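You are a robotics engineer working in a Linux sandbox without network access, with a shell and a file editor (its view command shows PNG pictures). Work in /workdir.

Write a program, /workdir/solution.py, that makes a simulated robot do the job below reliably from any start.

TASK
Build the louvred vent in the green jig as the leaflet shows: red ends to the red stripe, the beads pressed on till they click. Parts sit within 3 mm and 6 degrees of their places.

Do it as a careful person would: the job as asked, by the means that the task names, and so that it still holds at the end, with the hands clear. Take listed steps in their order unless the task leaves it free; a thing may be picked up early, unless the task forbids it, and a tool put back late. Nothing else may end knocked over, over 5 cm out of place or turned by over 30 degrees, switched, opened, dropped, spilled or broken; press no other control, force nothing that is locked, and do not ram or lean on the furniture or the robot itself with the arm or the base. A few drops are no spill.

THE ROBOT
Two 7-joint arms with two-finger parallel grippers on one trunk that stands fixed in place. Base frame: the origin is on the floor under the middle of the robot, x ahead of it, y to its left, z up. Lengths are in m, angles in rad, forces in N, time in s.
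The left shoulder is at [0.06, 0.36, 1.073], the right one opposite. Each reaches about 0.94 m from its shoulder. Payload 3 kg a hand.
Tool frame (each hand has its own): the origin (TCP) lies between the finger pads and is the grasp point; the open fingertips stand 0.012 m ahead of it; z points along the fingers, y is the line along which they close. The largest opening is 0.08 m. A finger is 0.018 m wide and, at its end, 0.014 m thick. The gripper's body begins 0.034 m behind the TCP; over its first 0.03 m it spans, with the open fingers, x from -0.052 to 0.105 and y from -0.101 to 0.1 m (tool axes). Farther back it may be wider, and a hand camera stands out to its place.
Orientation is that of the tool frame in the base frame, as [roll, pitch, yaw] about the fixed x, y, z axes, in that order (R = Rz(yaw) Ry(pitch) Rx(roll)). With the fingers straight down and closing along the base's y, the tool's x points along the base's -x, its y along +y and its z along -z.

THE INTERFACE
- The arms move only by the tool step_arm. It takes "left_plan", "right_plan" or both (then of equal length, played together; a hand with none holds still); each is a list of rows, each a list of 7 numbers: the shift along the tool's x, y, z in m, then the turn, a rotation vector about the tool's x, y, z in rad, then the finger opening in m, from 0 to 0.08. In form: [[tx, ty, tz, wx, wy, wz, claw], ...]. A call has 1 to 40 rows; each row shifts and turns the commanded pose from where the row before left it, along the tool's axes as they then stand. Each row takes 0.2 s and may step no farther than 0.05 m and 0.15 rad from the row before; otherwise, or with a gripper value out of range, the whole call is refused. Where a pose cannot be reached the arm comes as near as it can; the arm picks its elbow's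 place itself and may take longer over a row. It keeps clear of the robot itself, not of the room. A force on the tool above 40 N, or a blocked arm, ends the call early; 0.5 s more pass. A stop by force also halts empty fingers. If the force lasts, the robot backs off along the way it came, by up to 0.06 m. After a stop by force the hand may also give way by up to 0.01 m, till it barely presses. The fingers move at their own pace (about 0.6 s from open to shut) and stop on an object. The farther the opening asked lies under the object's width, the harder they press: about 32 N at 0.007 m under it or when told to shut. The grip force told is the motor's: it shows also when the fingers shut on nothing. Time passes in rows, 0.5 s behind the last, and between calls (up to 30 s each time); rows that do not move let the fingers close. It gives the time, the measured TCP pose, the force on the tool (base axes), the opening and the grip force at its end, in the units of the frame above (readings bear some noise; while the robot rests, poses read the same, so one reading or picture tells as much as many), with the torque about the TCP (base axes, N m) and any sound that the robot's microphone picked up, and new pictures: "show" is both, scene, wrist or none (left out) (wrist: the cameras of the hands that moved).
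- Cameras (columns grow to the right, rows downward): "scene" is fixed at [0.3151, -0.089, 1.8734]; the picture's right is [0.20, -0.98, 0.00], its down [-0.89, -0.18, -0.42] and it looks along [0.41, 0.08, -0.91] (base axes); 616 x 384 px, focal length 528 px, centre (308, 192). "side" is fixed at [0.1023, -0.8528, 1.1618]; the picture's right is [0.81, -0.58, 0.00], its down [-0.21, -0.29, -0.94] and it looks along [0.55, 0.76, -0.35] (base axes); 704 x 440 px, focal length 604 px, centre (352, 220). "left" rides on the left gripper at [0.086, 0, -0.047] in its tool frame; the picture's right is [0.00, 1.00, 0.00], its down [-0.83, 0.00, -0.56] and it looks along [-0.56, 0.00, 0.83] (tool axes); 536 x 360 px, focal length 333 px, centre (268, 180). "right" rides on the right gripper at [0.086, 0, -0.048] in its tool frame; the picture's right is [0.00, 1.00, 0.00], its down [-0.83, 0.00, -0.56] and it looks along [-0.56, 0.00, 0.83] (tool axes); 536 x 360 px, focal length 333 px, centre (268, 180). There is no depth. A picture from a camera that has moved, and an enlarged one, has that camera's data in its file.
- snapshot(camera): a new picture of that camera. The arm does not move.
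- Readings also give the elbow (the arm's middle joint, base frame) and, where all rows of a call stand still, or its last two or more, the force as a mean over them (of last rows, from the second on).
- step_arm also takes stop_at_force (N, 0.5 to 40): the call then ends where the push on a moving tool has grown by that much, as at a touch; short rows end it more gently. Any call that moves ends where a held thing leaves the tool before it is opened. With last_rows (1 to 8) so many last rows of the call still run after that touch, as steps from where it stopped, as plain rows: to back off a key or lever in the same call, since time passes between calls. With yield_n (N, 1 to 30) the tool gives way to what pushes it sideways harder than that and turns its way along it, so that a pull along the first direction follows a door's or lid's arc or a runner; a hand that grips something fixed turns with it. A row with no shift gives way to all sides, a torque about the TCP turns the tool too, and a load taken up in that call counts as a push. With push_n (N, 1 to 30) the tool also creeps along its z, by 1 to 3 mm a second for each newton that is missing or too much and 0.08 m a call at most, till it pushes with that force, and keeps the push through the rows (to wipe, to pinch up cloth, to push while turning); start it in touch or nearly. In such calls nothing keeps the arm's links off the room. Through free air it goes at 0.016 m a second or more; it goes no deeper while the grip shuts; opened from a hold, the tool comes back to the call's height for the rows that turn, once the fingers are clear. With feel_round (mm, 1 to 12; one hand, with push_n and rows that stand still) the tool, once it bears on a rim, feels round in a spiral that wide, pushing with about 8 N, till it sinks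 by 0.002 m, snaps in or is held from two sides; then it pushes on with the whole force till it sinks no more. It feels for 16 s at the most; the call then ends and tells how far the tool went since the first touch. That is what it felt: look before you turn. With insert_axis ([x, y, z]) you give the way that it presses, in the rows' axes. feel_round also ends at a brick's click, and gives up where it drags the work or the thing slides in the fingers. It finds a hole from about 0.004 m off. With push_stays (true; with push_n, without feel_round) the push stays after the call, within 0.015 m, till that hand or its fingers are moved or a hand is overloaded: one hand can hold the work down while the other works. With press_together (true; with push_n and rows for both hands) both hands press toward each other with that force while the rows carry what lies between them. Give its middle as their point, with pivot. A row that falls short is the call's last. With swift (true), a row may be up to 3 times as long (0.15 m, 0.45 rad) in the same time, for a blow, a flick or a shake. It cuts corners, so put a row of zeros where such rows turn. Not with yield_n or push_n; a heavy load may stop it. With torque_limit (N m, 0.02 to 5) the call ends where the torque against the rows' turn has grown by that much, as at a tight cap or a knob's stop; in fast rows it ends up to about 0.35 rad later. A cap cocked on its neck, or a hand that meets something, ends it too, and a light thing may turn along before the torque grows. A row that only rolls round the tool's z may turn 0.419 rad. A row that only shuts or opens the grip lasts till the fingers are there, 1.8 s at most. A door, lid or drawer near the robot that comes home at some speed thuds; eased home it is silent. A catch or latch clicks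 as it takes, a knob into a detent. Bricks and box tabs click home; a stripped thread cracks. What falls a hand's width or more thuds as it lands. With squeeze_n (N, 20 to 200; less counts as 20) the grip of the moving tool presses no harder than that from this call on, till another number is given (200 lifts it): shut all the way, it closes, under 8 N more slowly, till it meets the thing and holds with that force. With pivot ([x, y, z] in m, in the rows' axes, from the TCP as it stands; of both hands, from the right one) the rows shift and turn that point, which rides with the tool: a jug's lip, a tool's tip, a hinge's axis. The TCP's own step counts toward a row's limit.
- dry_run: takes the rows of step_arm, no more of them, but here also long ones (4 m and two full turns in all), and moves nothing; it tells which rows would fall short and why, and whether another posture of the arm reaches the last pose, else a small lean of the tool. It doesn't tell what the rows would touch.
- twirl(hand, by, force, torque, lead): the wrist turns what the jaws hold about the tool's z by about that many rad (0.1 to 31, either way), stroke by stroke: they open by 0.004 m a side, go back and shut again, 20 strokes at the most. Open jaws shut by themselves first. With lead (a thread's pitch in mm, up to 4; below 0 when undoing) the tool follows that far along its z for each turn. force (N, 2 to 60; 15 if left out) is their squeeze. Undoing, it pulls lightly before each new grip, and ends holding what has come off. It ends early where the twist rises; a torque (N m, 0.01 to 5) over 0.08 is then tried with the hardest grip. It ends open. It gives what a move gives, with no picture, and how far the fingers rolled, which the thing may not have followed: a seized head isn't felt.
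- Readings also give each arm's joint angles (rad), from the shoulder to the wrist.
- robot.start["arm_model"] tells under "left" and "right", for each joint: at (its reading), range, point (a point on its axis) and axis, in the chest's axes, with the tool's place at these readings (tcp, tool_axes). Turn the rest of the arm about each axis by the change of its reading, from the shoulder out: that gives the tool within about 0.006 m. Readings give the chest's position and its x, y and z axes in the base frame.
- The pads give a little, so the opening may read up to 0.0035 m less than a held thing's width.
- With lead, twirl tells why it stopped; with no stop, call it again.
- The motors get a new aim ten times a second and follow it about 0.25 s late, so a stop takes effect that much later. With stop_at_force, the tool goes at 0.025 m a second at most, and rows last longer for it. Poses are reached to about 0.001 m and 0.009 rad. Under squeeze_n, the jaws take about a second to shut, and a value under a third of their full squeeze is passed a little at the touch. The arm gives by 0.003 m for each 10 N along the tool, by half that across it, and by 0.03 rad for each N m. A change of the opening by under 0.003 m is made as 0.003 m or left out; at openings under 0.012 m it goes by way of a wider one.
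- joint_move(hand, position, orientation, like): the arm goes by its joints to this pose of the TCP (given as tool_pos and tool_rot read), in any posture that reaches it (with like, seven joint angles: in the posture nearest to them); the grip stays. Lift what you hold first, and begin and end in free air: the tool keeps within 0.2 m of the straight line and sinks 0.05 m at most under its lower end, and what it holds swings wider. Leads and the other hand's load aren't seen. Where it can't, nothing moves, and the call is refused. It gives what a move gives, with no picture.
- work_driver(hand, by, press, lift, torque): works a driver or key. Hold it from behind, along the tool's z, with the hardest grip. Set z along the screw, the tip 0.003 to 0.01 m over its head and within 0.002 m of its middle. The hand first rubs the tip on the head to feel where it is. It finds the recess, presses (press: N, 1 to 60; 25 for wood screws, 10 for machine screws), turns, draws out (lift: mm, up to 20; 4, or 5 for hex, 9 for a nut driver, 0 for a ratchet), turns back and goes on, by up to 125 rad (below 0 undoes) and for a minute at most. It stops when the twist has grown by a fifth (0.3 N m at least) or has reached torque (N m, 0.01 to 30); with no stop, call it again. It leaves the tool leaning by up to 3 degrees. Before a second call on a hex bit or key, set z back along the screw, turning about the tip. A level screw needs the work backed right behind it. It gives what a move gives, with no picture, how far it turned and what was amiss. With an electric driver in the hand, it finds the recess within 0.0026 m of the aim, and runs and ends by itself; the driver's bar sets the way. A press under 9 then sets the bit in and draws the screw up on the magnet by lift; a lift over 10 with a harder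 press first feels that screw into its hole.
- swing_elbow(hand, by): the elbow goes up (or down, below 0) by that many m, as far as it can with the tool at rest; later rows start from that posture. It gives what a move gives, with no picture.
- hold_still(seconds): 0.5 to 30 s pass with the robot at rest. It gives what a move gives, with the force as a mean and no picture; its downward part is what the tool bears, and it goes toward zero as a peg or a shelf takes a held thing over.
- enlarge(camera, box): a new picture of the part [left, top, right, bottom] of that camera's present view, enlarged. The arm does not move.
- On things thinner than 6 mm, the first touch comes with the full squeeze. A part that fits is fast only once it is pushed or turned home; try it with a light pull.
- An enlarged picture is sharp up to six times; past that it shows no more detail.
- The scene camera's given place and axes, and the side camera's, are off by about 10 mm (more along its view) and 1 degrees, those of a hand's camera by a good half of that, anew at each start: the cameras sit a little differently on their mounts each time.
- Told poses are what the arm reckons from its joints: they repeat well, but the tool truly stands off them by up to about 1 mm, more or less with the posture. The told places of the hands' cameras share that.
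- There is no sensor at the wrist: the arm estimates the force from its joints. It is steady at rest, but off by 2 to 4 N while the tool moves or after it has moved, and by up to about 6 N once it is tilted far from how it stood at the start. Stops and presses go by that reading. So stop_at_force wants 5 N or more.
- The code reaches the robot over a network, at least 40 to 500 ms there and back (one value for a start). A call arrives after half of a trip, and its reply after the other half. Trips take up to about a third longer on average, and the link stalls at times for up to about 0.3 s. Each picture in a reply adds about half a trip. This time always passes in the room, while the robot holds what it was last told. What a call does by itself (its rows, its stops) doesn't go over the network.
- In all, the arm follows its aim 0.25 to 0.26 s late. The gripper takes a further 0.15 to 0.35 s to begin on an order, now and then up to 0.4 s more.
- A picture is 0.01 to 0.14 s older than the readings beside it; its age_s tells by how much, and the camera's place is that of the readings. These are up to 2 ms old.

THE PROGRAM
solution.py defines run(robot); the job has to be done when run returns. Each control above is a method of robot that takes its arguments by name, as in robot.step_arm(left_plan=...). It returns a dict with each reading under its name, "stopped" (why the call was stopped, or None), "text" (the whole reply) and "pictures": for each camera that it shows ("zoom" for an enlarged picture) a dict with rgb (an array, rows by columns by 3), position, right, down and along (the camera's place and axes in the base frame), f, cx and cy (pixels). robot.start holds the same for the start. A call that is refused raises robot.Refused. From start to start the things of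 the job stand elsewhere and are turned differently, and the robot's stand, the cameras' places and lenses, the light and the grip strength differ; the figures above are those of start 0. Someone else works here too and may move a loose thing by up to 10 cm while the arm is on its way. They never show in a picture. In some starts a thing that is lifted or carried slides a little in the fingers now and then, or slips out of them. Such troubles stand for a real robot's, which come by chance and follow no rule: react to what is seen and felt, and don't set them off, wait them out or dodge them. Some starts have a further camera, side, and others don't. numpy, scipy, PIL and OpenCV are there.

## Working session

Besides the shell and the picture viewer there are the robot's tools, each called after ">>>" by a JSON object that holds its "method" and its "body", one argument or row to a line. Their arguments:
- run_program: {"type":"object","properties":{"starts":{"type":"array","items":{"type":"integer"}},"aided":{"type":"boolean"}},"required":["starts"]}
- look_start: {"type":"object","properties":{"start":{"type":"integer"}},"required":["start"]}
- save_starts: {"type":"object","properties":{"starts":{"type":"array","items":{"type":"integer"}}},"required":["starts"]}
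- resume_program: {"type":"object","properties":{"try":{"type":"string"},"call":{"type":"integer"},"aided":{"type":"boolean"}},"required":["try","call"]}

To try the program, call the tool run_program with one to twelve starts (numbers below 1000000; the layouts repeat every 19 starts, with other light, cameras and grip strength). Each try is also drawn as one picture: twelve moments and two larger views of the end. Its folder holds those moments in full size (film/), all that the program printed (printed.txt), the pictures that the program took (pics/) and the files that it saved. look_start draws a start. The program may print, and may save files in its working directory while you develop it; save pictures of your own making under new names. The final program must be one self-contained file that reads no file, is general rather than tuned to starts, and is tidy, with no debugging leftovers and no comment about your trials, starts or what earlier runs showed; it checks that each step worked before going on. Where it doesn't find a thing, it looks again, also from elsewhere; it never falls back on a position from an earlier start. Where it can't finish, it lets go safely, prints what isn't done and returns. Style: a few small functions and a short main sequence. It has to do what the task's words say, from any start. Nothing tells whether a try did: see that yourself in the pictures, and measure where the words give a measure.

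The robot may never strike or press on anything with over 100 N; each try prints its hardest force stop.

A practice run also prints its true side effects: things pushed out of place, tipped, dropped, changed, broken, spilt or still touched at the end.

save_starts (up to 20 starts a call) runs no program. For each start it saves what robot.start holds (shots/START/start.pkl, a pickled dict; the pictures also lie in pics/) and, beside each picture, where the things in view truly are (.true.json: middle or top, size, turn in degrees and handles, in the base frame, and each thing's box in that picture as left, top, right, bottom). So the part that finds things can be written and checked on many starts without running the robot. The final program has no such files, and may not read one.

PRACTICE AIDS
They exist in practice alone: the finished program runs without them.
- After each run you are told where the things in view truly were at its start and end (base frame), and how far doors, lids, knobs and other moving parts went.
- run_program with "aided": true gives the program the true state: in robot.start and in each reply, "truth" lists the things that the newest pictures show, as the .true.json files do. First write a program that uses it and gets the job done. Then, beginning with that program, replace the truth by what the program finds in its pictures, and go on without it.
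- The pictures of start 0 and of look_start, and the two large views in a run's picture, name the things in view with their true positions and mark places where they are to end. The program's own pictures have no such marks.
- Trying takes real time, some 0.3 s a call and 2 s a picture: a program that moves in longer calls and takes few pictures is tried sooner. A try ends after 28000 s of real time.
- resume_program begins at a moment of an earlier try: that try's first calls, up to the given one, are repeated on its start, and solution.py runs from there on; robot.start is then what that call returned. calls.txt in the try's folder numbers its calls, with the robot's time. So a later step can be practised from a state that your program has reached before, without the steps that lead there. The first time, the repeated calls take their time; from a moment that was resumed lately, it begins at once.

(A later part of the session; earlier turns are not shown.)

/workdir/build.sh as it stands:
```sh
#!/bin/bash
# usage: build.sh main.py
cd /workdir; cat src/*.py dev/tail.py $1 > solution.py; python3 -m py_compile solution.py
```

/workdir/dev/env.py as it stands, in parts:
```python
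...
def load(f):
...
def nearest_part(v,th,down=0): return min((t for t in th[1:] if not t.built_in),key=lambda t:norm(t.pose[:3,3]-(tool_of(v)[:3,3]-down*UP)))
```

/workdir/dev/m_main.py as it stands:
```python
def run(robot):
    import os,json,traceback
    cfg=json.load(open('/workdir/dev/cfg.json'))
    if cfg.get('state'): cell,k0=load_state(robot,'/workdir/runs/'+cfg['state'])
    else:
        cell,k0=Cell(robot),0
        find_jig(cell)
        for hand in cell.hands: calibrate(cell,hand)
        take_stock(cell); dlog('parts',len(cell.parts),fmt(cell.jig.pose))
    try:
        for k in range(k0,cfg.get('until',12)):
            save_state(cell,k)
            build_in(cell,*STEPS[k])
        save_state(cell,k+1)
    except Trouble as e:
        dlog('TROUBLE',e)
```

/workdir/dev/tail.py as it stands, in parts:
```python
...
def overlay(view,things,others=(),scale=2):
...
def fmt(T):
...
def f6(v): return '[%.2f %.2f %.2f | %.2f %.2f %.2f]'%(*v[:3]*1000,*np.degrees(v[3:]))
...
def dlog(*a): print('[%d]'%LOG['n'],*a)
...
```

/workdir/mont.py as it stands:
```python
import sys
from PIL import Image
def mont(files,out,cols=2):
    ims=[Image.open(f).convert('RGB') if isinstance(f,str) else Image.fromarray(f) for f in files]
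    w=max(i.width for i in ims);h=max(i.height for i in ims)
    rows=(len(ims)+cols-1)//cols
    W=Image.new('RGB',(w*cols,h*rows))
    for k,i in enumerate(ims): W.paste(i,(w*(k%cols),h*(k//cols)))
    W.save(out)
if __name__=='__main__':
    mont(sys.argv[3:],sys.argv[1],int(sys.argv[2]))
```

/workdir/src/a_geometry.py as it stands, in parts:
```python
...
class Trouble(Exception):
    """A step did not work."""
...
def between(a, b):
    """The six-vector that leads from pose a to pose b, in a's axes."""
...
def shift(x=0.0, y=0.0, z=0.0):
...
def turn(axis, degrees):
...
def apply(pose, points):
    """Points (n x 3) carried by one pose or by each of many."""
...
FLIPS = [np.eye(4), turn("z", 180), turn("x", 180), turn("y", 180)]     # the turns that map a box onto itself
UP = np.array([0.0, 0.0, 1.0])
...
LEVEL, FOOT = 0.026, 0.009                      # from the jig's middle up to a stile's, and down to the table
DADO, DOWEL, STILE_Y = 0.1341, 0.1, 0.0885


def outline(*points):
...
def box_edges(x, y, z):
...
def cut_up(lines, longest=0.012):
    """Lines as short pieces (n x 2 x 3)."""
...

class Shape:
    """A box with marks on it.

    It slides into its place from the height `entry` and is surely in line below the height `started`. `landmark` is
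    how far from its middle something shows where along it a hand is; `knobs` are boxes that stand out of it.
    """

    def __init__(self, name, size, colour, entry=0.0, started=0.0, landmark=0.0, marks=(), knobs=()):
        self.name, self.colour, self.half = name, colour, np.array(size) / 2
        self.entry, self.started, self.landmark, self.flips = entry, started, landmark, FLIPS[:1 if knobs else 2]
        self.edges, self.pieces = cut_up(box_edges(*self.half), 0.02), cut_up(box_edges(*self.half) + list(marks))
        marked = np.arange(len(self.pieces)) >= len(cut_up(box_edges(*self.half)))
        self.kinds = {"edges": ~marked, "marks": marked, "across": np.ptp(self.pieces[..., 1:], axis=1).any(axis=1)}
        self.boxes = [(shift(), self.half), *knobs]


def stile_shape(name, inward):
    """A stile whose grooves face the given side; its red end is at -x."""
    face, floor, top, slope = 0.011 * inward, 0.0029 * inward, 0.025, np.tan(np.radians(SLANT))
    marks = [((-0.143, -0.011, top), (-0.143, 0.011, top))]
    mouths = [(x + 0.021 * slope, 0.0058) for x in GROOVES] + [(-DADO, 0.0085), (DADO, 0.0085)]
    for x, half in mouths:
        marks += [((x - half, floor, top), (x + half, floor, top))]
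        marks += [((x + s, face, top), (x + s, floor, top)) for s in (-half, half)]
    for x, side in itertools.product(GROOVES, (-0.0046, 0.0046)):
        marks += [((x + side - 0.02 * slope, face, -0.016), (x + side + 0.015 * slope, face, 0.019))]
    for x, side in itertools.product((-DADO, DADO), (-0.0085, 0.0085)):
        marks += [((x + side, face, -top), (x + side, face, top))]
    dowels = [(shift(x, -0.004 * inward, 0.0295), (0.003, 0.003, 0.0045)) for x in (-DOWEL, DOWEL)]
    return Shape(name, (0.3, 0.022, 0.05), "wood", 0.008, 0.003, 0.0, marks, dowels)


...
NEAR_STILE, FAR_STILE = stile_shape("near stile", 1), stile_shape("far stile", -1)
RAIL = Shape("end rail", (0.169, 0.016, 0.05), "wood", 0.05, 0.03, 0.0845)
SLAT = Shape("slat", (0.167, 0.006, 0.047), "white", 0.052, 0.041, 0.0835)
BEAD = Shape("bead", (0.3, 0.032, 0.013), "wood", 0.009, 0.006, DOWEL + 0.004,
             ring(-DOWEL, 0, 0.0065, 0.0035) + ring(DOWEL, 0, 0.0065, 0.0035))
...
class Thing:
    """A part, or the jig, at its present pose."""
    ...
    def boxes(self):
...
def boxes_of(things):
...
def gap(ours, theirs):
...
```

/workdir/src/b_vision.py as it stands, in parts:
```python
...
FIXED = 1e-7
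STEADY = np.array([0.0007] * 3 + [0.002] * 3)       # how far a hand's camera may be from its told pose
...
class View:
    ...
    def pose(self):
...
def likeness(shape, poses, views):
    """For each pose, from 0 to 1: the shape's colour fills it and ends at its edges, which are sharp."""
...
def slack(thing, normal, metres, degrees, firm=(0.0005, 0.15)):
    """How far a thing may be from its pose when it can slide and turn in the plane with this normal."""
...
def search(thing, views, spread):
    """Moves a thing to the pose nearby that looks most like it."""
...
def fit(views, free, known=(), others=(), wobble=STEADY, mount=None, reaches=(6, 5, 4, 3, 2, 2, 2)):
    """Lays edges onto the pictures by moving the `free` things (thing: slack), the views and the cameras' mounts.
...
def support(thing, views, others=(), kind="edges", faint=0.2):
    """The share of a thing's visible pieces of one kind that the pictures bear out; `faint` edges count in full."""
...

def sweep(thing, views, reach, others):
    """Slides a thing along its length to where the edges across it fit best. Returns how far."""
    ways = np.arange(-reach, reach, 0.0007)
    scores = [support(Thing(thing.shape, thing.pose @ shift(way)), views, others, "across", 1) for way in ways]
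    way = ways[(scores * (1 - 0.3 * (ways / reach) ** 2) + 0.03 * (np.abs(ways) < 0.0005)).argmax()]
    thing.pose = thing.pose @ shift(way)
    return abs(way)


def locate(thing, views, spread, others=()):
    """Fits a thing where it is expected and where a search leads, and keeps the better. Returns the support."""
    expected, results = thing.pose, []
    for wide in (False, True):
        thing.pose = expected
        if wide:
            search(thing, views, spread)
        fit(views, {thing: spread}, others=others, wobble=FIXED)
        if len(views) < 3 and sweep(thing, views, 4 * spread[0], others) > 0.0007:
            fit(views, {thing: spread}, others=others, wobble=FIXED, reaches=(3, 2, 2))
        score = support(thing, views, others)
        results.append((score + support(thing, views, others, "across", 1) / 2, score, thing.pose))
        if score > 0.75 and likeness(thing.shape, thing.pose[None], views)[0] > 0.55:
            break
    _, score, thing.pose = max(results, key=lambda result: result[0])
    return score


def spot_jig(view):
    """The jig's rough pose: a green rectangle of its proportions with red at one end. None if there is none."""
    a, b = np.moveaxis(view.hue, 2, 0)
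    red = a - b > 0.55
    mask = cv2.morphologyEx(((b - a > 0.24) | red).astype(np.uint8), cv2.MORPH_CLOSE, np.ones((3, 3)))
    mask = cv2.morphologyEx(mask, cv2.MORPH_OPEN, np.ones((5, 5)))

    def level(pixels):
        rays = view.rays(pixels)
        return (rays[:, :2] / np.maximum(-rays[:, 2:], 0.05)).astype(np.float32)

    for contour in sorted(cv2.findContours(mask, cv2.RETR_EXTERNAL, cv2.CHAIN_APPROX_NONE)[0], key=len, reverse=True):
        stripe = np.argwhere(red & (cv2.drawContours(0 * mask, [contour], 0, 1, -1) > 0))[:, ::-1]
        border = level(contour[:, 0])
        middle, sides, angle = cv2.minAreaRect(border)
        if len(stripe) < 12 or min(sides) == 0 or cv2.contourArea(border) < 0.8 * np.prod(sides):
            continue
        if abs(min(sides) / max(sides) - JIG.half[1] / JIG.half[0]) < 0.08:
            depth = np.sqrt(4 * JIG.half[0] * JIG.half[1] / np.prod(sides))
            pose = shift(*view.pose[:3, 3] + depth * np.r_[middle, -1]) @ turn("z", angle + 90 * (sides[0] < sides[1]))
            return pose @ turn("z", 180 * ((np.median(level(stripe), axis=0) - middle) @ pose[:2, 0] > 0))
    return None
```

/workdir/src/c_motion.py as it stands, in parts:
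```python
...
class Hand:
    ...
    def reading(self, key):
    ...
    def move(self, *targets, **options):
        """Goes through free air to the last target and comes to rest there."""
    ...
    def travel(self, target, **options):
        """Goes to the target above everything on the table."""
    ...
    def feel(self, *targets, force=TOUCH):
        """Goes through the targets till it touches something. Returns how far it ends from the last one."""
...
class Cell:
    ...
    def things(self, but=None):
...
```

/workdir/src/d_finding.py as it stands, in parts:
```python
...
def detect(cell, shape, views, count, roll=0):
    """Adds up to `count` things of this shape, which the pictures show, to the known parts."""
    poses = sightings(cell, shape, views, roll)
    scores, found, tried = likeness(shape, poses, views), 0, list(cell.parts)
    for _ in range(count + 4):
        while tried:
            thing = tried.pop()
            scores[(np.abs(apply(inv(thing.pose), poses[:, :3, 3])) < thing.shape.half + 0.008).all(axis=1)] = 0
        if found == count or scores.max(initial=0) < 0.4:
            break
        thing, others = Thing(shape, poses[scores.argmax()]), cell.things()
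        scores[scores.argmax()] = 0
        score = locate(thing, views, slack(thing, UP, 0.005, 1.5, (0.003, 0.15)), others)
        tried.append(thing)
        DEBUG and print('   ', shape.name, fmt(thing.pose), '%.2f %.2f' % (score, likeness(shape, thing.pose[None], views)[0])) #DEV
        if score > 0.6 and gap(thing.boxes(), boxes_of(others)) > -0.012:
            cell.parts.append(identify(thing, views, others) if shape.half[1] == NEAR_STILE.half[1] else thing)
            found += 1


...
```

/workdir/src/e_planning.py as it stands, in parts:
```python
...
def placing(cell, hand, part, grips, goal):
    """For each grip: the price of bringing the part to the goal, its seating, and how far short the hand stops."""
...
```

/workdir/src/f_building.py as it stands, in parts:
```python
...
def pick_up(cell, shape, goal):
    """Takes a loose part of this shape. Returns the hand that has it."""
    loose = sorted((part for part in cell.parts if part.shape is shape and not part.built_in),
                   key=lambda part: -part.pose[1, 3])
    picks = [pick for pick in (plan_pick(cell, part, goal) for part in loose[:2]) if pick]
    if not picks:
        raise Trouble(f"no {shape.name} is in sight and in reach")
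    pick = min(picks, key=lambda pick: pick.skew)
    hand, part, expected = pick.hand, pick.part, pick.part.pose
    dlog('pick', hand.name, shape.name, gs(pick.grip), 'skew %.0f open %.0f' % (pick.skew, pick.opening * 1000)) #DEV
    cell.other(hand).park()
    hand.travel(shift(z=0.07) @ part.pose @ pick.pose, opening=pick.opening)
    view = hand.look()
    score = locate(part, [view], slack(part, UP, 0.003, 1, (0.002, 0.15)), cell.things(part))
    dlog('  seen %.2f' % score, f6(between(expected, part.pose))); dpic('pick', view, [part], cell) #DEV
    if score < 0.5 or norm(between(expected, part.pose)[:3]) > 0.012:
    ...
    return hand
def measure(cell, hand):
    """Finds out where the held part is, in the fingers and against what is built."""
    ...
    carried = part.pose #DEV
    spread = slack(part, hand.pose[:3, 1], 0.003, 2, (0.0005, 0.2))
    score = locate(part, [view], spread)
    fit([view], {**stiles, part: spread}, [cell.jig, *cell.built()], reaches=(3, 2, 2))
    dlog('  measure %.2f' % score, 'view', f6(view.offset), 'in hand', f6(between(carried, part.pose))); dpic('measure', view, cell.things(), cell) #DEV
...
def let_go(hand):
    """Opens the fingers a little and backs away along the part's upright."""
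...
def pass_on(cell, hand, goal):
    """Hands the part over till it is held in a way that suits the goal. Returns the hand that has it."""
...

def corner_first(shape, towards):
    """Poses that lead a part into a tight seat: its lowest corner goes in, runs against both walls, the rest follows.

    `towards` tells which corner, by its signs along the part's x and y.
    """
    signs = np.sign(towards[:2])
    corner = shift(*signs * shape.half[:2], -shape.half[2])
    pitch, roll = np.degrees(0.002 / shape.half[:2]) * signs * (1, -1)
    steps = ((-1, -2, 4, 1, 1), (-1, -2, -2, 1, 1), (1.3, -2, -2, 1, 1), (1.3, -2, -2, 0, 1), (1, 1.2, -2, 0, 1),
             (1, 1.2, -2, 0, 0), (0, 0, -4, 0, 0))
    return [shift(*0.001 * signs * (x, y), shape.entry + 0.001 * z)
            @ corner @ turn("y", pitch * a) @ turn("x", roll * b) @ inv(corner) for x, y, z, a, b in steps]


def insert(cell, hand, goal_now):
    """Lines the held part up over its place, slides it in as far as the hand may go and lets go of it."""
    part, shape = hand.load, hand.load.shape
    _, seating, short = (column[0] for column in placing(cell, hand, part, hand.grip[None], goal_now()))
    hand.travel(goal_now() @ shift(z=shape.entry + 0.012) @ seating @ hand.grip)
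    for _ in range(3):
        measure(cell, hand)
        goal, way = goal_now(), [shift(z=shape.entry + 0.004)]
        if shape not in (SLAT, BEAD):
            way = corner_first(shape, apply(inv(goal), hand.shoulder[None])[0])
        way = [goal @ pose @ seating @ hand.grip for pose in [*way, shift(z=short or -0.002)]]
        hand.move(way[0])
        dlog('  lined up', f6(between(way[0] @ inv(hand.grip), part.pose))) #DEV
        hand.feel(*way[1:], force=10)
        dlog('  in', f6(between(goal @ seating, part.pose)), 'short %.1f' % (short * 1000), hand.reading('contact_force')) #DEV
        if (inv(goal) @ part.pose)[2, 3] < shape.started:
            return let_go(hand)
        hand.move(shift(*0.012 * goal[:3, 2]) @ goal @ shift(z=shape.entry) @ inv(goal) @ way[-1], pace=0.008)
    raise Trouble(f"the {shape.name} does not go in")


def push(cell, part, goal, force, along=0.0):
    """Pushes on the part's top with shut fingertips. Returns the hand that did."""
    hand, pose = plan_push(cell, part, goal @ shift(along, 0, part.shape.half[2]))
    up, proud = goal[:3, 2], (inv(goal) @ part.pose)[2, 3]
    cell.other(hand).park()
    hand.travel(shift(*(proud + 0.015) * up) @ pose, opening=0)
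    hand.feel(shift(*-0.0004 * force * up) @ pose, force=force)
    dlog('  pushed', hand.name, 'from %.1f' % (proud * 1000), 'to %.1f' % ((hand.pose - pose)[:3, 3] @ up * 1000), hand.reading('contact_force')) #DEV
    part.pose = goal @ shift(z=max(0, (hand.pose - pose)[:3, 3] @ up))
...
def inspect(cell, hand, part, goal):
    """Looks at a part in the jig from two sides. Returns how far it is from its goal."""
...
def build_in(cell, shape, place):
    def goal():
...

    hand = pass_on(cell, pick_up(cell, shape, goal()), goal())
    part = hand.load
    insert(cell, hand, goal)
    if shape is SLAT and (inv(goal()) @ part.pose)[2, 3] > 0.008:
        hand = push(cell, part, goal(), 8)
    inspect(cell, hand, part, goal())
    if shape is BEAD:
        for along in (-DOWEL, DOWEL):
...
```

```bash
cd /workdir; python3 - <<'E'
p='src/a_geometry.py'; s=open(p).read()
a=s.index('class Shape:'); b=s.index('def stile_shape')
s=s[:a]+'''class Shape:
    """A box with marks on it, and `knobs`: further boxes (pose, half size) that stand out of it.

    It slides into its place from the height `entry`; `snug` tells whether that place has square walls at its ends
    and at its sides. `landmark` is how far from its middle something shows where along it a hand is.
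    """

    def __init__(self, name, size, colour, entry=0.0, snug=(0, 0), landmark=0.0, marks=(), knobs=()):
        self.name, self.colour, self.half = name, colour, np.array(size) / 2
        self.entry, self.snug, self.landmark, self.flips = entry, snug, landmark, FLIPS[:1 if knobs else 2]
        self.edges, self.pieces = cut_up(box_edges(*self.half), 0.02), cut_up(box_edges(*self.half) + list(marks))
        marked = np.arange(len(self.pieces)) >= len(cut_up(box_edges(*self.half)))
        self.kinds = {"edges": ~marked, "marks": marked, "across": np.ptp(self.pieces, axis=1).argmax(axis=1) == 1}
        self.boxes = [(shift(), self.half), *knobs]


'''+s[b:]
s=s.replace('"wood", 0.008, 0.003, 0.0, marks, dowels)','"wood", 0.008, (1, 1), 0.0, marks, dowels)')
s=s.replace('"wood", 0.05, 0.03, 0.0845)','"wood", 0.05, (1, 1), 0.0845)').replace('(0.167, 0.006, 0.047), "white", 0.052, 0.041, 0.0835)','(0.167, 0.0064, 0.047), "white", 0.0535, (1, 0), 0.0835)').replace('"wood", 0.009, 0.006, DOWEL + 0.004,','"wood", 0.009, (0, 0), DOWEL + 0.004,')
s=s.replace('DADO, DOWEL, STILE_Y = 0.1341, 0.1, 0.0885\n','DADO, DOWEL, STILE_Y = 0.1341, 0.1, 0.0885\nRACK = 0.006                                    # how high the slats stand in their rack\n')
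open(p,'w').write(s)

p='src/b_vision.py'; s=open(p).read()
a=s.index('def sweep('); b=s.index('def spot_jig')
s=s[:a]+'''def sweep(thing, views, reach, others):
    """Slides a thing along its length to where the edges across it fit best."""
    ways = np.linspace(-reach, reach, 2 * int(reach / 0.0006) + 1)
    scores = [support(Thing(thing.shape, thing.pose @ shift(way)), views, others, "across", 1) for way in ways]
    thing.pose = thing.pose @ shift(ways[(scores * (1 - 0.3 * (ways / reach) ** 2) + 0.03 * (ways == 0)).argmax()])


def locate(thing, views, spread, others=(), wider=1):
    """Fits a thing where it is expected and where a `wider` search leads, and keeps the better. Returns the support."""
    expected, results = thing.pose, []
    for searched, limits in ((False, spread), (True, spread * wider)):
        thing.pose = expected
        if searched:
            search(thing, views, limits)
        fit(views, {thing: limits}, others=others, wobble=FIXED)
        if len(views) == 1:
            sweep(thing, views, min(4 * limits[0], 0.015), others)
            fit(views, {thing: limits}, others=others, wobble=FIXED, reaches=(3, 2, 2))
        score = support(thing, views, others)
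        results.append((score + support(thing, views, others, "across", 1) / 2 - 0.03 * searched, score, thing.pose))
        if len(views) > 1 and score > 0.75 and likeness(thing.shape, thing.pose[None], views)[0] > 0.55:
            break
    _, score, thing.pose = max(results, key=lambda result: result[0])
    return score


'''+s[b:]
open(p,'w').write(s)

p='src/d_finding.py'; s=open(p).read()
s=s.replace('''        if score > 0.6 and gap(thing.boxes(), boxes_of(others)) > -0.012:
''','''        if score > 0.6 and gap(thing.boxes(), boxes_of(others)) > -0.012:
            thing.pose[2, 3] = cell.table + shape.half[1 if roll else 2] + RACK * (shape is SLAT and not roll)
            fit(views, {thing: slack(thing, UP, 0.002, 0.5, (FIXED, 0.1))}, others=others, wobble=FIXED, reaches=(3, 2))
''')
open(p,'w').write(s)

p='src/f_building.py'; s=open(p).read()
s=s.replace("slack(part, UP, 0.003, 1, (0.002, 0.15)), cell.things(part))","slack(part, UP, 0.002, 1, (0.0004, 0.1)), cell.things(part))")
s=s.replace('''    spread = slack(part, hand.pose[:3, 1], 0.003, 2, (0.0005, 0.2))
    score = locate(part, [view], spread)
''','''    spread = slack(part, hand.pose[:3, 1], 0.001, 0.5, (0.0005, 0.2)) * (2, 1, 1, 1, 1, 1)
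    score = locate(part, [view], spread, boxes_hiding, np.where(spread > np.r_[[0.0005] * 3, [0.005] * 3], (2.5, 4, 4, 1, 9, 9), 1))
'''.replace('boxes_hiding','cell.things(part)'))
a=s.index('def corner_first('); b=s.index('def push(')
s=s[:a]+'''def corner_first(shape, towards):
    """Poses that lead a part into a snug place: its lowest corner goes in, runs against the walls, the rest follows.

    `towards` tells which corner, by its signs along the part's x and y.
    """
    signs = np.sign(towards[:2]) * shape.snug
    corner = shift(*signs * shape.half[:2], -shape.half[2])
    pitch, roll = np.degrees(0.002 / shape.half[:2]) * signs * (1, -1)
    steps = ((-1, -2, 4, 1, 1), (-1, -2, -2, 1, 1), (1.3, -2, -2, 1, 1), (1.3, -2, -2, 0, 1), (1, 1.2, -2, 0, 1),
             (1, 1.2, -2, 0, 0), (0, 0, -4, 0, 0), (0, 0, -10.5, 0, 0))
    return [shift(*0.001 * signs * (x, y), shape.entry + 0.001 * z)
            @ corner @ turn("y", pitch * a) @ turn("x", roll * b) @ inv(corner) for x, y, z, a, b in steps]


def proud(part, goal):
    """How far the higher end of a part stands above its place."""
    return apply(inv(goal) @ part.pose, np.outer((-1, 1), part.shape.half * (1, 0, 0)))[:, 2].max()


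def insert(cell, hand, goal_now):
    """Lines the held part up and slides it in as far as the hand may go. Backs out and fails if an end catches."""
    part, shape = hand.load, hand.load.shape
    _, seating, short = (column[0] for column in placing(cell, hand, part, hand.grip[None], goal_now()))

    def tool(pose, aside=0.0):
        return goal_now() @ pose @ seating @ shift(-aside * np.sign(hand.grip[0, 0])) @ hand.grip

    hand.travel(tool(shift(z=shape.entry + 0.05), 0.025))
    measure(cell, hand)
    hand.move(tool(shift(z=shape.entry + 0.012)))
    measure(cell, hand)
    way = [tool(pose) for pose in corner_first(shape, apply(inv(goal_now()), hand.shoulder[None])[0])]
    out = shift(*0.02 * goal_now()[:3, 2]) @ way[-1]
    hand.move(way[0])
    dlog('  lined up', f6(between(way[0] @ inv(hand.grip), part.pose))) #DEV
    hand.feel(*way[1:], force=10)
    dlog('  started', f6(between(goal_now() @ seating, part.pose)), hand.reading('contact_force')) #DEV
    measure(cell, hand)
    dlog('  proud %.1f of %.1f' % (proud(part, goal_now()) * 1000, shape.entry * 1000)) #DEV
    if proud(part, goal_now()) > shape.entry - (0.002 if shape is BEAD else 0.004):
        hand.move(out, pace=0.008)
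        return False
    if shape.entry > 0.01:
        hand.feel(shift(*(short - shape.entry + 0.009) * goal_now()[:3, 2]) @ way[-1], force=10)
    dlog('  in', f6(between(goal_now() @ seating, part.pose)), 'short %.1f' % (short * 1000), hand.reading('contact_force')) #DEV
    let_go(hand)
    return True


'''+s[b:]
s=s.replace('''    up, proud = goal[:3, 2], (inv(goal) @ part.pose)[2, 3]
''','''    up, height = goal[:3, 2], proud(part, goal)
''').replace("shift(*(proud + 0.015) * up)","shift(*(height + 0.015) * up)").replace("% (proud * 1000), 'to","% (height * 1000), 'to")
s=s.replace('''    hand = pass_on(cell, pick_up(cell, shape, goal()), goal())
    part = hand.load
    insert(cell, hand, goal)
    if shape is SLAT and (inv(goal()) @ part.pose)[2, 3] > 0.008:
''','''    hand = pick_up(cell, shape, goal())
    part = hand.load
    for _ in range(4):
        hand = pass_on(cell, hand, goal())
        if insert(cell, hand, goal):
            break
    else:
        raise Trouble(f"the {shape.name} does not go in")
    if shape is SLAT and proud(part, goal()) > 0.008:
''')
s=s.replace('''    inspect(cell, hand, part, goal())
    if shape is BEAD:''','''    if norm(inspect(cell, hand, part, goal())[:3]) > 0.008: raise Trouble('off')
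    if shape is BEAD:''')
open(p,'w').write(s)
E
./build.sh dev/m_main.py
```

```text
(no output)
```

>>> {"method": "run_program", "body": {
  "starts": [1]
}}

```text
start 1: the program ran to its end; ended at 368 s after 202 calls; force stops 0; side effects: none; picture: runs/016_start1/film.png
truly, at the start (base frame, m): near stile middle [0.741, -0.212, 0.751], turned 8.0 degrees; far stile middle [0.679, -0.287, 0.751], turned 3.0 degrees; end rail middle [0.82, 0.437, 0.747], turned 143.0 degrees; end rail middle [0.835, 0.218, 0.747], turned 2.0 degrees; louvre slat middle [0.655, 0.405, 0.751], turned -90.0 degrees; louvre slat middle [0.655, 0.369, 0.751], turned -90.0 degrees; louvre slat middle [0.655, 0.333, 0.751], turned -90.0 degrees; louvre slat middle [0.655, 0.297, 0.751], turned -90.0 degrees; louvre slat middle [0.655, 0.261, 0.751], turned -90.0 degrees; louvre slat middle [0.655, 0.225, 0.751], turned -90.0 degrees; face bead middle [0.753, -0.361, 0.728], turned -2.0 degrees; face bead middle [0.699, -0.484, 0.728], turned -178.0 degrees
truly, at the end (base frame, m): near stile middle [0.622, 0.001, 0.761], turned -90.0 degrees; far stile middle [0.798, 0.001, 0.762], turned -90.0 degrees; end rail middle [0.71, 0.134, 0.757], turned 90.0 degrees; end rail middle [0.71, -0.133, 0.757], turned 90.0 degrees; louvre slat middle [0.709, 0.091, 0.76], turned -90.0 degrees; louvre slat middle [0.711, 0.055, 0.76], turned -90.0 degrees; louvre slat middle [0.709, 0.006, 0.779], turned 88.0 degrees; louvre slat middle [0.655, 0.297, 0.751], turned -90.0 degrees; louvre slat middle [0.655, 0.261, 0.751], turned -90.0 degrees; louvre slat middle [0.655, 0.225, 0.751], turned -90.0 degrees; face bead middle [0.753, -0.361, 0.728], turned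 -2.0 degrees; face bead middle [0.699, -0.484, 0.728], turned -178.0 degrees
in [-0.53 0.10 0.19 | 0.22 0.13 0.75] short 0.0 [-0.4 -2.6  3.5]
[127]   inspect 0.93 [-0.56 0.06 -1.20 | -0.06 0.05 0.04]
[127] == step 4 t=237
[127] pick left slat -12/0/-/20 skew 0 open 26
[130]   seen 0.85 [1.07 -0.64 0.08 | 0.00 -0.01 -0.14]
[138]   measure 0.77 view [-0.45 -0.01 1.65 | 0.03 -0.07 -0.05] in hand [-1.21 0.11 1.87 | -0.16 0.77 -0.29]
[141]   measure 0.79 view [-0.39 -0.05 1.33 | 0.05 -0.10 0.01] in hand [-0.54 0.49 0.74 | 0.09 0.07 0.16]
[143]   lined up [0.25 0.13 -0.08 | -0.21 -0.13 0.14]
[144]   started [0.27 0.23 42.74 | -0.24 0.06 -0.05] [ 0.6 -1.2  0.8]
[145]   measure 0.81 view [-0.35 -0.19 1.08 | 0.08 -0.08 0.02] in hand [-0.57 0.64 0.80 | -0.03 -0.06 0.06]
[145]   proud 42.5 of 53.5
[146]   in [-0.36 0.52 -1.20 | -0.21 0.15 -0.06] short 0.0 [ 2.2 -1.5  3.1]
[153]   inspect 0.95 [-0.36 0.15 -1.26 | -0.51 0.11 0.14]
[153] == step 5 t=277
[153] pick left slat -12/-10/-/27 skew 0 open 26
[156]   seen 0.88 [0.71 -0.59 0.04 | 0.00 -0.00 -0.23]
[163]   measure 0.82 view [0.26 -0.59 0.97 | -0.01 -0.11 -0.07] in hand [0.62 0.56 -0.62 | 0.21 0.14 0.08]
[165]   measure 0.82 view [0.13 -0.53 1.20 | 0.04 -0.14 -0.05] in hand [-0.90 -0.08 1.01 | 0.24 0.34 -0.03]
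[166]   lined up [0.86 -0.09 -0.31 | 0.06 -0.22 -0.02]
[167]   started [1.19 -0.28 42.12 | -0.01 -0.20 -0.27] [ 0.4 -1.5  0.3]
[168]   measure 0.81 view [0.23 -0.63 1.41 | 0.04 -0.12 -0.03] in hand [-0.68 0.13 0.99 | 0.17 0.12 0.07]
[168]   proud 42.0 of 53.5
[169]   in [0.48 -0.32 -0.56 | 0.17 0.19 -0.24] short 0.0 [-0.3 -0.9  4. ]
[175]   inspect 0.94 [0.48 -1.72 -0.68 | -2.97 0.10 -0.11]
[175] == step 6 t=312
[175] pick left slat -12/20/-/18 skew 0 open 18
[178]   seen 0.80 [0.43 -0.14 0.02 | 0.00 -0.00 -0.23]
[184]   measure 0.73 view [-0.47 0.23 0.54 | -0.06 0.26 0.11] in hand [-0.01 -0.39 1.57 | 0.03 0.37 0.03]
[186]   measure 0.82 view [-0.38 0.08 0.46 | -0.05 0.26 0.02] in hand [-3.31 0.68 -2.17 | 0.12 5.43 -0.05]
[187]   lined up [-0.73 -0.40 0.67 | -0.10 -0.06 -0.00]
[188]   started [-0.48 3.21 43.54 | 0.24 -0.07 0.04] [-0.2 -2.1 -0.2]
[189]   measure 0.81 view [-0.28 0.06 0.58 | -0.05 0.25 0.02] in hand [-0.35 -0.30 0.46 | -0.49 0.34 -0.22]
[189]   proud 43.8 of 53.5
[190]    ! ['stopped in row 4 (left hand): touch']
[190]   in [-1.31 2.46 41.63 | 0.17 0.19 -0.37] short 26.0 [-0.8 -2.8  0.5]
[197]    ! ['stopped in row 10 (right hand): touch']
[197]   pushed right from 41.9 to 28.9 [ 0.7 -1.3  2.5]
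[202]   inspect 0.32 [-0.62 1.06 28.66 | 0.40 0.61 0.95]
[202] TROUBLE off
```

```bash
cd /workdir; head -52 runs/016_start1/printed.txt; cd runs/016_start1; F=$(ls d*.jpg | tail -5); echo $F; python3 ../../mont.py ../../t_a.png 3 $F; python3 -c "
from PIL import Image
i=Image.open('/workdir/t_a.png'); i.resize((i.width*5//8,i.height*5//8)).save('/workdir/t_a.png')"
```

```text
[46] parts 12 [708.9 -0.0 730.2 | -0.00 -0.00 -89.94]
[46] == step 0 t=88
[46] pick right far stile 12/30/-/20 skew 0 open 50
[48]   seen 0.75 [0.62 0.02 0.12 | -0.01 -0.01 0.07]
[54]   measure 0.73 view [-0.09 -0.05 0.38 | 0.03 0.01 0.00] in hand [-0.33 -0.43 0.15 | 0.01 -0.11 -0.02]
[56]   measure 0.75 view [-0.15 -0.01 0.10 | 0.00 -0.02 -0.00] in hand [0.07 0.46 0.26 | -0.05 -0.05 0.03]
[57]   lined up [-0.94 -0.24 0.40 | 0.02 0.15 -0.23]
[58]   started [-0.58 -0.24 -0.20 | 0.04 -0.17 -0.07] [-2.4 -1.7  5.6]
[59]   measure 0.75 view [-0.29 -0.02 0.18 | 0.00 -0.03 -0.01] in hand [0.07 0.23 0.02 | -0.03 -0.09 0.03]
[59]   proud 0.4 of 8.0
[59]   in [-0.52 -0.38 -0.26 | -0.01 -0.26 -0.04] short 0.0 [-2.4 -1.7  5.6]
[65]   inspect 0.91 [-0.08 -0.49 -0.19 | 0.14 0.06 -0.02]
[65] == step 1 t=130
[65] pick right near stile 0/0/+/17 skew 0 open 50
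[67]   seen 0.88 [2.39 0.23 0.20 | 0.00 0.07 0.08]
[73]   measure 0.71 view [0.20 -0.07 -0.06 | -0.03 0.02 -0.06] in hand [-0.83 0.06 -0.90 | 0.02 0.38 -0.06]
[75]   measure 0.71 view [0.16 0.32 0.22 | -0.02 0.05 -0.04] in hand [-0.04 0.82 0.16 | -0.03 0.08 0.07]
[76]   lined up [-0.71 0.24 0.32 | -0.03 -0.01 -0.07]
[77]   started [-1.07 1.11 0.01 | 0.07 0.22 0.07] [ 4.7 -2.   4.1]
[78]   measure 0.71 view [0.39 0.15 -0.22 | 0.00 0.03 0.02] in hand [0.38 0.33 0.24 | -0.00 0.03 -0.12]
[78]   proud 1.1 of 8.0
[78]   in [-0.71 0.87 0.44 | 0.05 0.26 -0.03] short 0.0 [ 4.7 -2.   4.1]
[85]   inspect 0.85 [-0.79 0.52 -0.07 | -0.45 0.18 0.04]
[85] == step 2 t=165
[85] pick left end rail -12/0/-/17 skew 0 open 44
[88]   seen 0.90 [-0.37 -1.66 -0.21 | 0.00 -0.08 0.12]
[94]   measure 0.85 view [0.53 -0.04 0.30 | 0.00 0.12 -0.04] in hand [-0.61 -0.80 -0.25 | 0.11 0.41 0.10]
[96]   measure 0.81 view [-0.02 -0.17 1.14 | 0.04 -0.00 -0.06] in hand [0.11 -1.76 -0.11 | 0.09 -0.46 0.21]
[97]   lined up [1.23 0.51 0.08 | 0.26 -0.17 0.22]
[98]   started [0.48 -0.58 39.58 | -0.08 0.04 0.28] [ 0.1 -1.   1.8]
[99]   measure 0.82 view [0.35 -0.05 0.43 | 0.11 0.10 -0.00] in hand [-0.90 -0.98 2.21 | -0.16 -0.28 0.15]
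[99]   proud 41.5 of 50.0
[100]   in [0.37 -0.47 0.41 | 0.05 -0.17 0.35] short 0.0 [ 0.3 -0.9 -0.4]
[106]   inspect 0.93 [0.38 -0.44 -1.18 | 0.25 0.05 0.22]
[106] == step 3 t=202
[106] pick left end rail 50/0/+/17 skew 0 open 44
[108]   seen 0.91 [-0.19 -1.34 -0.49 | 0.01 0.05 0.22]
[115]   measure 0.80 view [0.79 0.40 1.25 | 0.00 0.13 -0.01] in hand [0.91 0.29 0.75 | 0.13 0.39 0.07]
[117]   measure 0.80 view [0.51 0.38 0.18 | 0.06 0.04 -0.09] in hand [1.63 1.87 1.02 | 0.06 0.06 0.42]
[118]   lined up [-0.12 0.04 0.78 | -0.13 0.30 0.29]
[119]   started [0.50 -0.10 39.59 | 0.14 0.19 0.42] [-0.6 -1.3  0.9]
[120]   measure 0.75 view [0.06 0.19 0.48 | 0.08 0.00 -0.03] in hand [0.50 1.36 -0.03 | 0.12 -0.10 0.32]
[120]   proud 39.1 of 50.0
[121]   in [-0.53 0.10 0.19 | 0.22 0.13 0.75] short 0.0 [-0.4 -2.6  3.5]
[127]   inspect 0.93 [-0.56 0.06 -1.20 | -0.06 0.05 0.04]
[127] == step 4 t=237
[127] pick left slat -12/0/-/20 skew 0 open 26
[130]   seen 0.85 [1.07 -0.64 0.08 | 0.00 -0.01 -0.14]
[138]   measure 0.77 view [-0.45 -0.01 1.65 | 0.03 -0.07 -0.05] in hand [-1.21 0.11 1.87 | -0.16 0.77 -0.29]
[141]   measure 0.79 view [-0.39 -0.05 1.33 | 0.05 -0.10 0.01] in hand [-0.54 0.49 0.74 | 0.09 0.07 0.16]
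[143]   lined up [0.25 0.13 -0.08 | -0.21 -0.13 0.14]
[144]   started [0.27 0.23 42.74 | -0.24 0.06 -0.05] [ 0.6 -1.2  0.8]
d031_pick.jpg d032_measure.jpg d033_measure.jpg d034_measure.jpg d035_inspect.jpg
```

View /workdir/t_a.png

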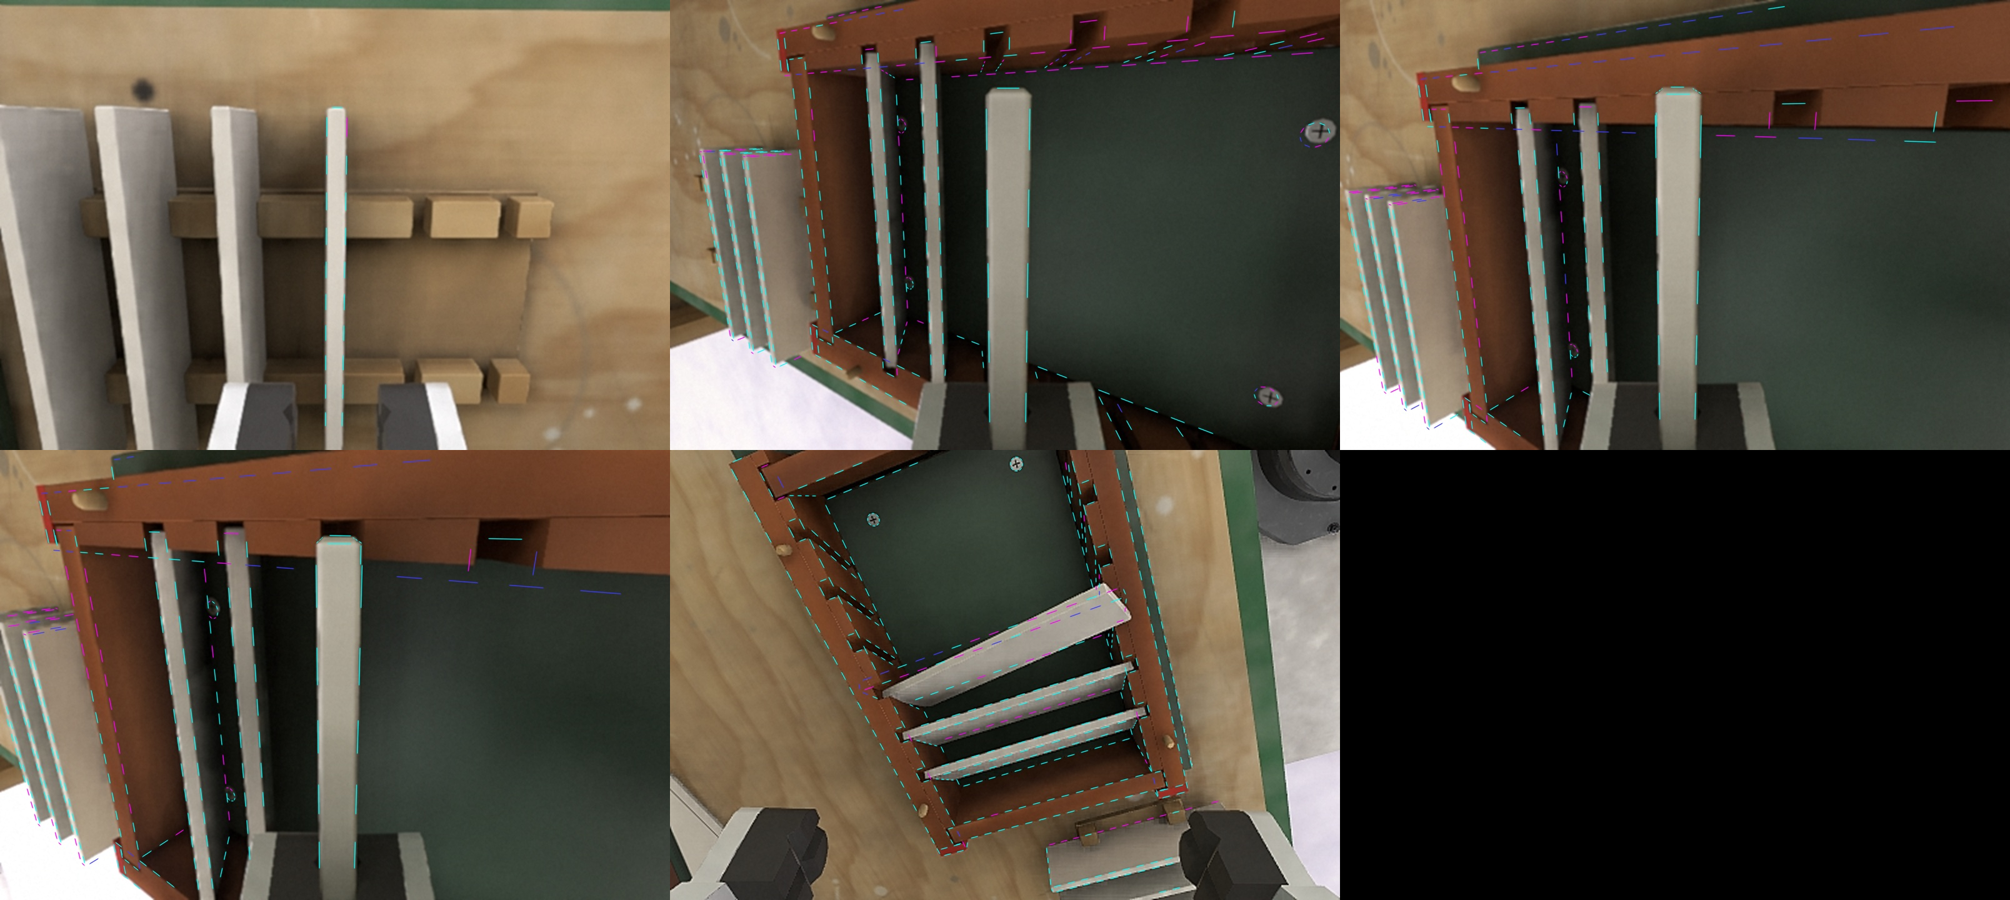

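```bash
cd /workdir; cat > t.py <<'E'
exec(open('dev/env.py').read())
for f in sorted(glob.glob('runs/016_start1/d*.pkl'))[9:]:
    if 'pick' in f: continue
    v,th=load(f); J=th[0].pose
    print(f[16:],*[fmt(inv(J)@t.pose) for t in th if t.built_in and 'stile' in t.shape.name], 'cam',fmt(v.told)[:22])
for n in ('d032','d033','d034'):
    v,th=load(glob.glob(f'runs/016_start1/{n}*.pkl')[0])
    b=[th[0]]+[t for t in th if t.built_in]
    for wob,re in ((STEADY,(6,4,3)),(STEADY*3,(10,8,6,4,3,2))):
        v.offset=np.zeros(6); fit([v],{},b,[nearest_part(v,th)],wobble=wob,reaches=re)
        print(n,f6(v.offset),['%.2f'%support(t,[v],th) for t in b],'%.2f'%support(b[2],[v],th,'marks'))
E
python3 t.py
```

```text
d010_inspect.pkl [-0.4 88.3 25.8 | 0.08 0.02 0.01] cam [580.7 -105.9 1033.0 |
d012_measure.pkl [0.2 88.0 25.8 | 0.05 0.04 -0.00] [-0.8 -88.5 25.9 | -0.45 0.18 0.04] cam [635.7 134.2 921.4 | 1
d013_measure.pkl [0.7 87.7 25.8 | 0.05 0.03 0.03] [-0.8 -88.6 25.9 | -0.45 0.17 0.05] cam [610.6 134.0 883.5 | 1
d014_measure.pkl [0.7 87.7 25.8 | 0.05 0.04 0.02] [-0.9 -88.8 25.9 | -0.45 0.16 0.07] cam [609.9 134.5 863.0 | 1
d015_inspect.pkl [-0.0 88.1 25.8 | 0.06 0.07 -0.04] [-0.9 -88.6 26.0 | -0.43 0.15 -0.03] cam [670.0 239.1 1035.7 | 
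d017_measure.pkl [-0.1 88.1 25.8 | 0.05 0.08 -0.02] [-1.1 -88.6 25.9 | -0.43 0.14 -0.03] cam [597.3 -134.4 921.2 | 
d018_measure.pkl [0.2 88.2 25.8 | 0.05 0.06 -0.02] [-0.9 -88.8 25.9 | -0.42 0.17 -0.10] cam [572.6 -135.0 884.1 | 
d019_measure.pkl [0.2 88.2 25.8 | 0.05 0.06 -0.02] [-0.8 -89.0 25.9 | -0.41 0.18 -0.12] cam [573.1 -133.7 860.0 | 
d020_inspect.pkl [-0.4 88.3 25.6 | 0.04 0.03 0.05] [-0.7 -88.1 25.9 | -0.36 0.16 -0.04] cam [633.9 -4.0 1034.8 | 1
d022_measure.pkl [-0.0 88.2 25.6 | 0.03 0.01 0.05] [-0.7 -88.4 25.9 | -0.35 0.16 -0.05] cam [613.8 -8.4 892.2 | 14
d023_measure.pkl [0.2 88.3 25.5 | 0.03 -0.02 0.05] [-0.6 -88.6 25.9 | -0.34 0.16 -0.07] cam [608.9 4.6 862.2 | 144
d024_measure.pkl [0.2 88.3 25.5 | 0.03 -0.01 0.05] [-0.5 -88.7 25.8 | -0.34 0.11 -0.09] cam [609.2 20.4 845.2 | 14
d025_inspect.pkl [-0.5 88.2 25.5 | 0.07 0.02 -0.15] [-0.6 -88.5 25.8 | -0.34 0.08 -0.02] cam [670.9 196.4 1038.4 | 
d027_measure.pkl [-0.6 88.2 25.6 | 0.04 -0.06 -0.10] [-0.6 -88.5 25.8 | -0.34 0.08 -0.02] cam [615.4 -42.2 884.5 | 1
d028_measure.pkl [-0.7 88.1 25.5 | 0.04 -0.11 -0.09] [-0.9 -88.7 25.8 | -0.33 0.07 -0.02] cam [603.1 -26.3 856.0 | 1
d029_measure.pkl [-1.0 88.1 25.4 | 0.04 -0.17 -0.07] [-1.2 -88.7 25.9 | -0.33 0.07 -0.03] cam [603.0 -10.6 838.4 | 1
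d030_inspect.pkl [-0.7 88.3 25.5 | 0.07 -0.08 -0.19] [-0.8 -88.6 25.8 | -0.34 0.09 -0.02] cam [670.3 160.2 1038.8 | 
d032_measure.pkl [-0.6 87.8 25.5 | 0.10 -0.03 -0.20] [-0.6 -87.8 25.7 | -0.35 0.07 -0.06] cam [761.1 -98.8 918.1 | 1
d033_measure.pkl [-0.8 87.3 25.5 | 0.11 -0.00 -0.14] [-0.6 -87.8 25.7 | -0.34 0.08 -0.07] cam [787.7 -75.0 887.0 | 1
d034_measure.pkl [-0.9 87.1 25.5 | 0.12 0.01 -0.16] [-0.6 -87.8 25.7 | -0.34 0.10 -0.08] cam [793.5 -58.7 866.7 | 1
d035_inspect.pkl [-0.7 88.5 25.6 | 0.04 -0.04 -0.03] [-0.6 -88.3 25.8 | -0.31 0.07 0.01] cam [669.6 -87.1 1036.7 | 
d032 [-0.55 0.04 0.97 | -0.14 0.26 0.06] ['0.00', '0.14', '0.73', '0.83', '0.00', '0.78', '0.86'] 0.75
d032 [-0.45 0.78 2.59 | -0.13 0.16 -0.01] ['0.43', '0.63', '0.73', '0.87', '0.00', '0.75', '0.86'] 0.68
d033 [-0.48 0.41 1.85 | -0.13 0.20 0.01] ['0.05', '0.16', '0.62', '0.77', '0.00', '0.69', '0.80'] 0.69
d033 [-0.34 2.82 3.43 | 0.23 0.04 0.02] ['0.33', '0.88', '0.54', '0.80', '0.00', '0.72', '0.80'] 0.69
d034 [-0.36 0.05 0.90 | -0.08 0.26 0.02] ['0.14', '0.21', '0.62', '0.53', '0.00', '0.80', '0.80'] 0.69
d034 [-0.53 2.82 3.80 | 0.20 0.07 0.11] ['0.20', '0.85', '0.62', '0.83', '0.00', '0.70', '0.79'] 0.69
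```

```bash
cd /workdir; cat > t.py <<'E'
exec(open('dev/env.py').read())
ims=[]
for n in ('d032','d033'):
    v,th=load(glob.glob(f'runs/016_start1/{n}*.pkl')[0])
    _,t0=load(glob.glob(f'runs/016_start1/d030*.pkl')[0])
    b=[t0[0]]+[t for t in t0 if t.built_in]
    v.offset=np.zeros(6); 
    ims.append(overlay(v,b,[nearest_part(v,th)],2))
    fit([v],{},b,[nearest_part(v,th)],wobble=STEADY*4,reaches=(12,10,8,6,4,3,2,2))
    print(n,f6(v.offset),['%.2f'%support(t,[v],b) for t in b], 'mount',f6(v.camera.mount))
    ims.append(overlay(v,b,[nearest_part(v,th)],2))
mont(ims,'t_a.png',2)
E
python3 t.py; python3 -c "
from PIL import Image
i=Image.open('/workdir/t_a.png'); i.resize((i.width*3//4,i.height*3//4)).save('/workdir/t_a.png')"
```

```text
d032 [0.12 1.30 2.55 | -0.03 0.01 0.07] ['0.50', '0.86', '0.52', '0.83', '0.00', '0.65'] mount [-0.70 -3.11 3.84 | 0.30 0.10 -0.09]
d033 [-0.97 1.88 2.24 | 0.02 0.31 0.23] ['0.78', '0.86', '0.50', '0.87', '0.00', '0.72'] mount [-0.70 -3.11 3.84 | 0.30 0.10 -0.09]
```

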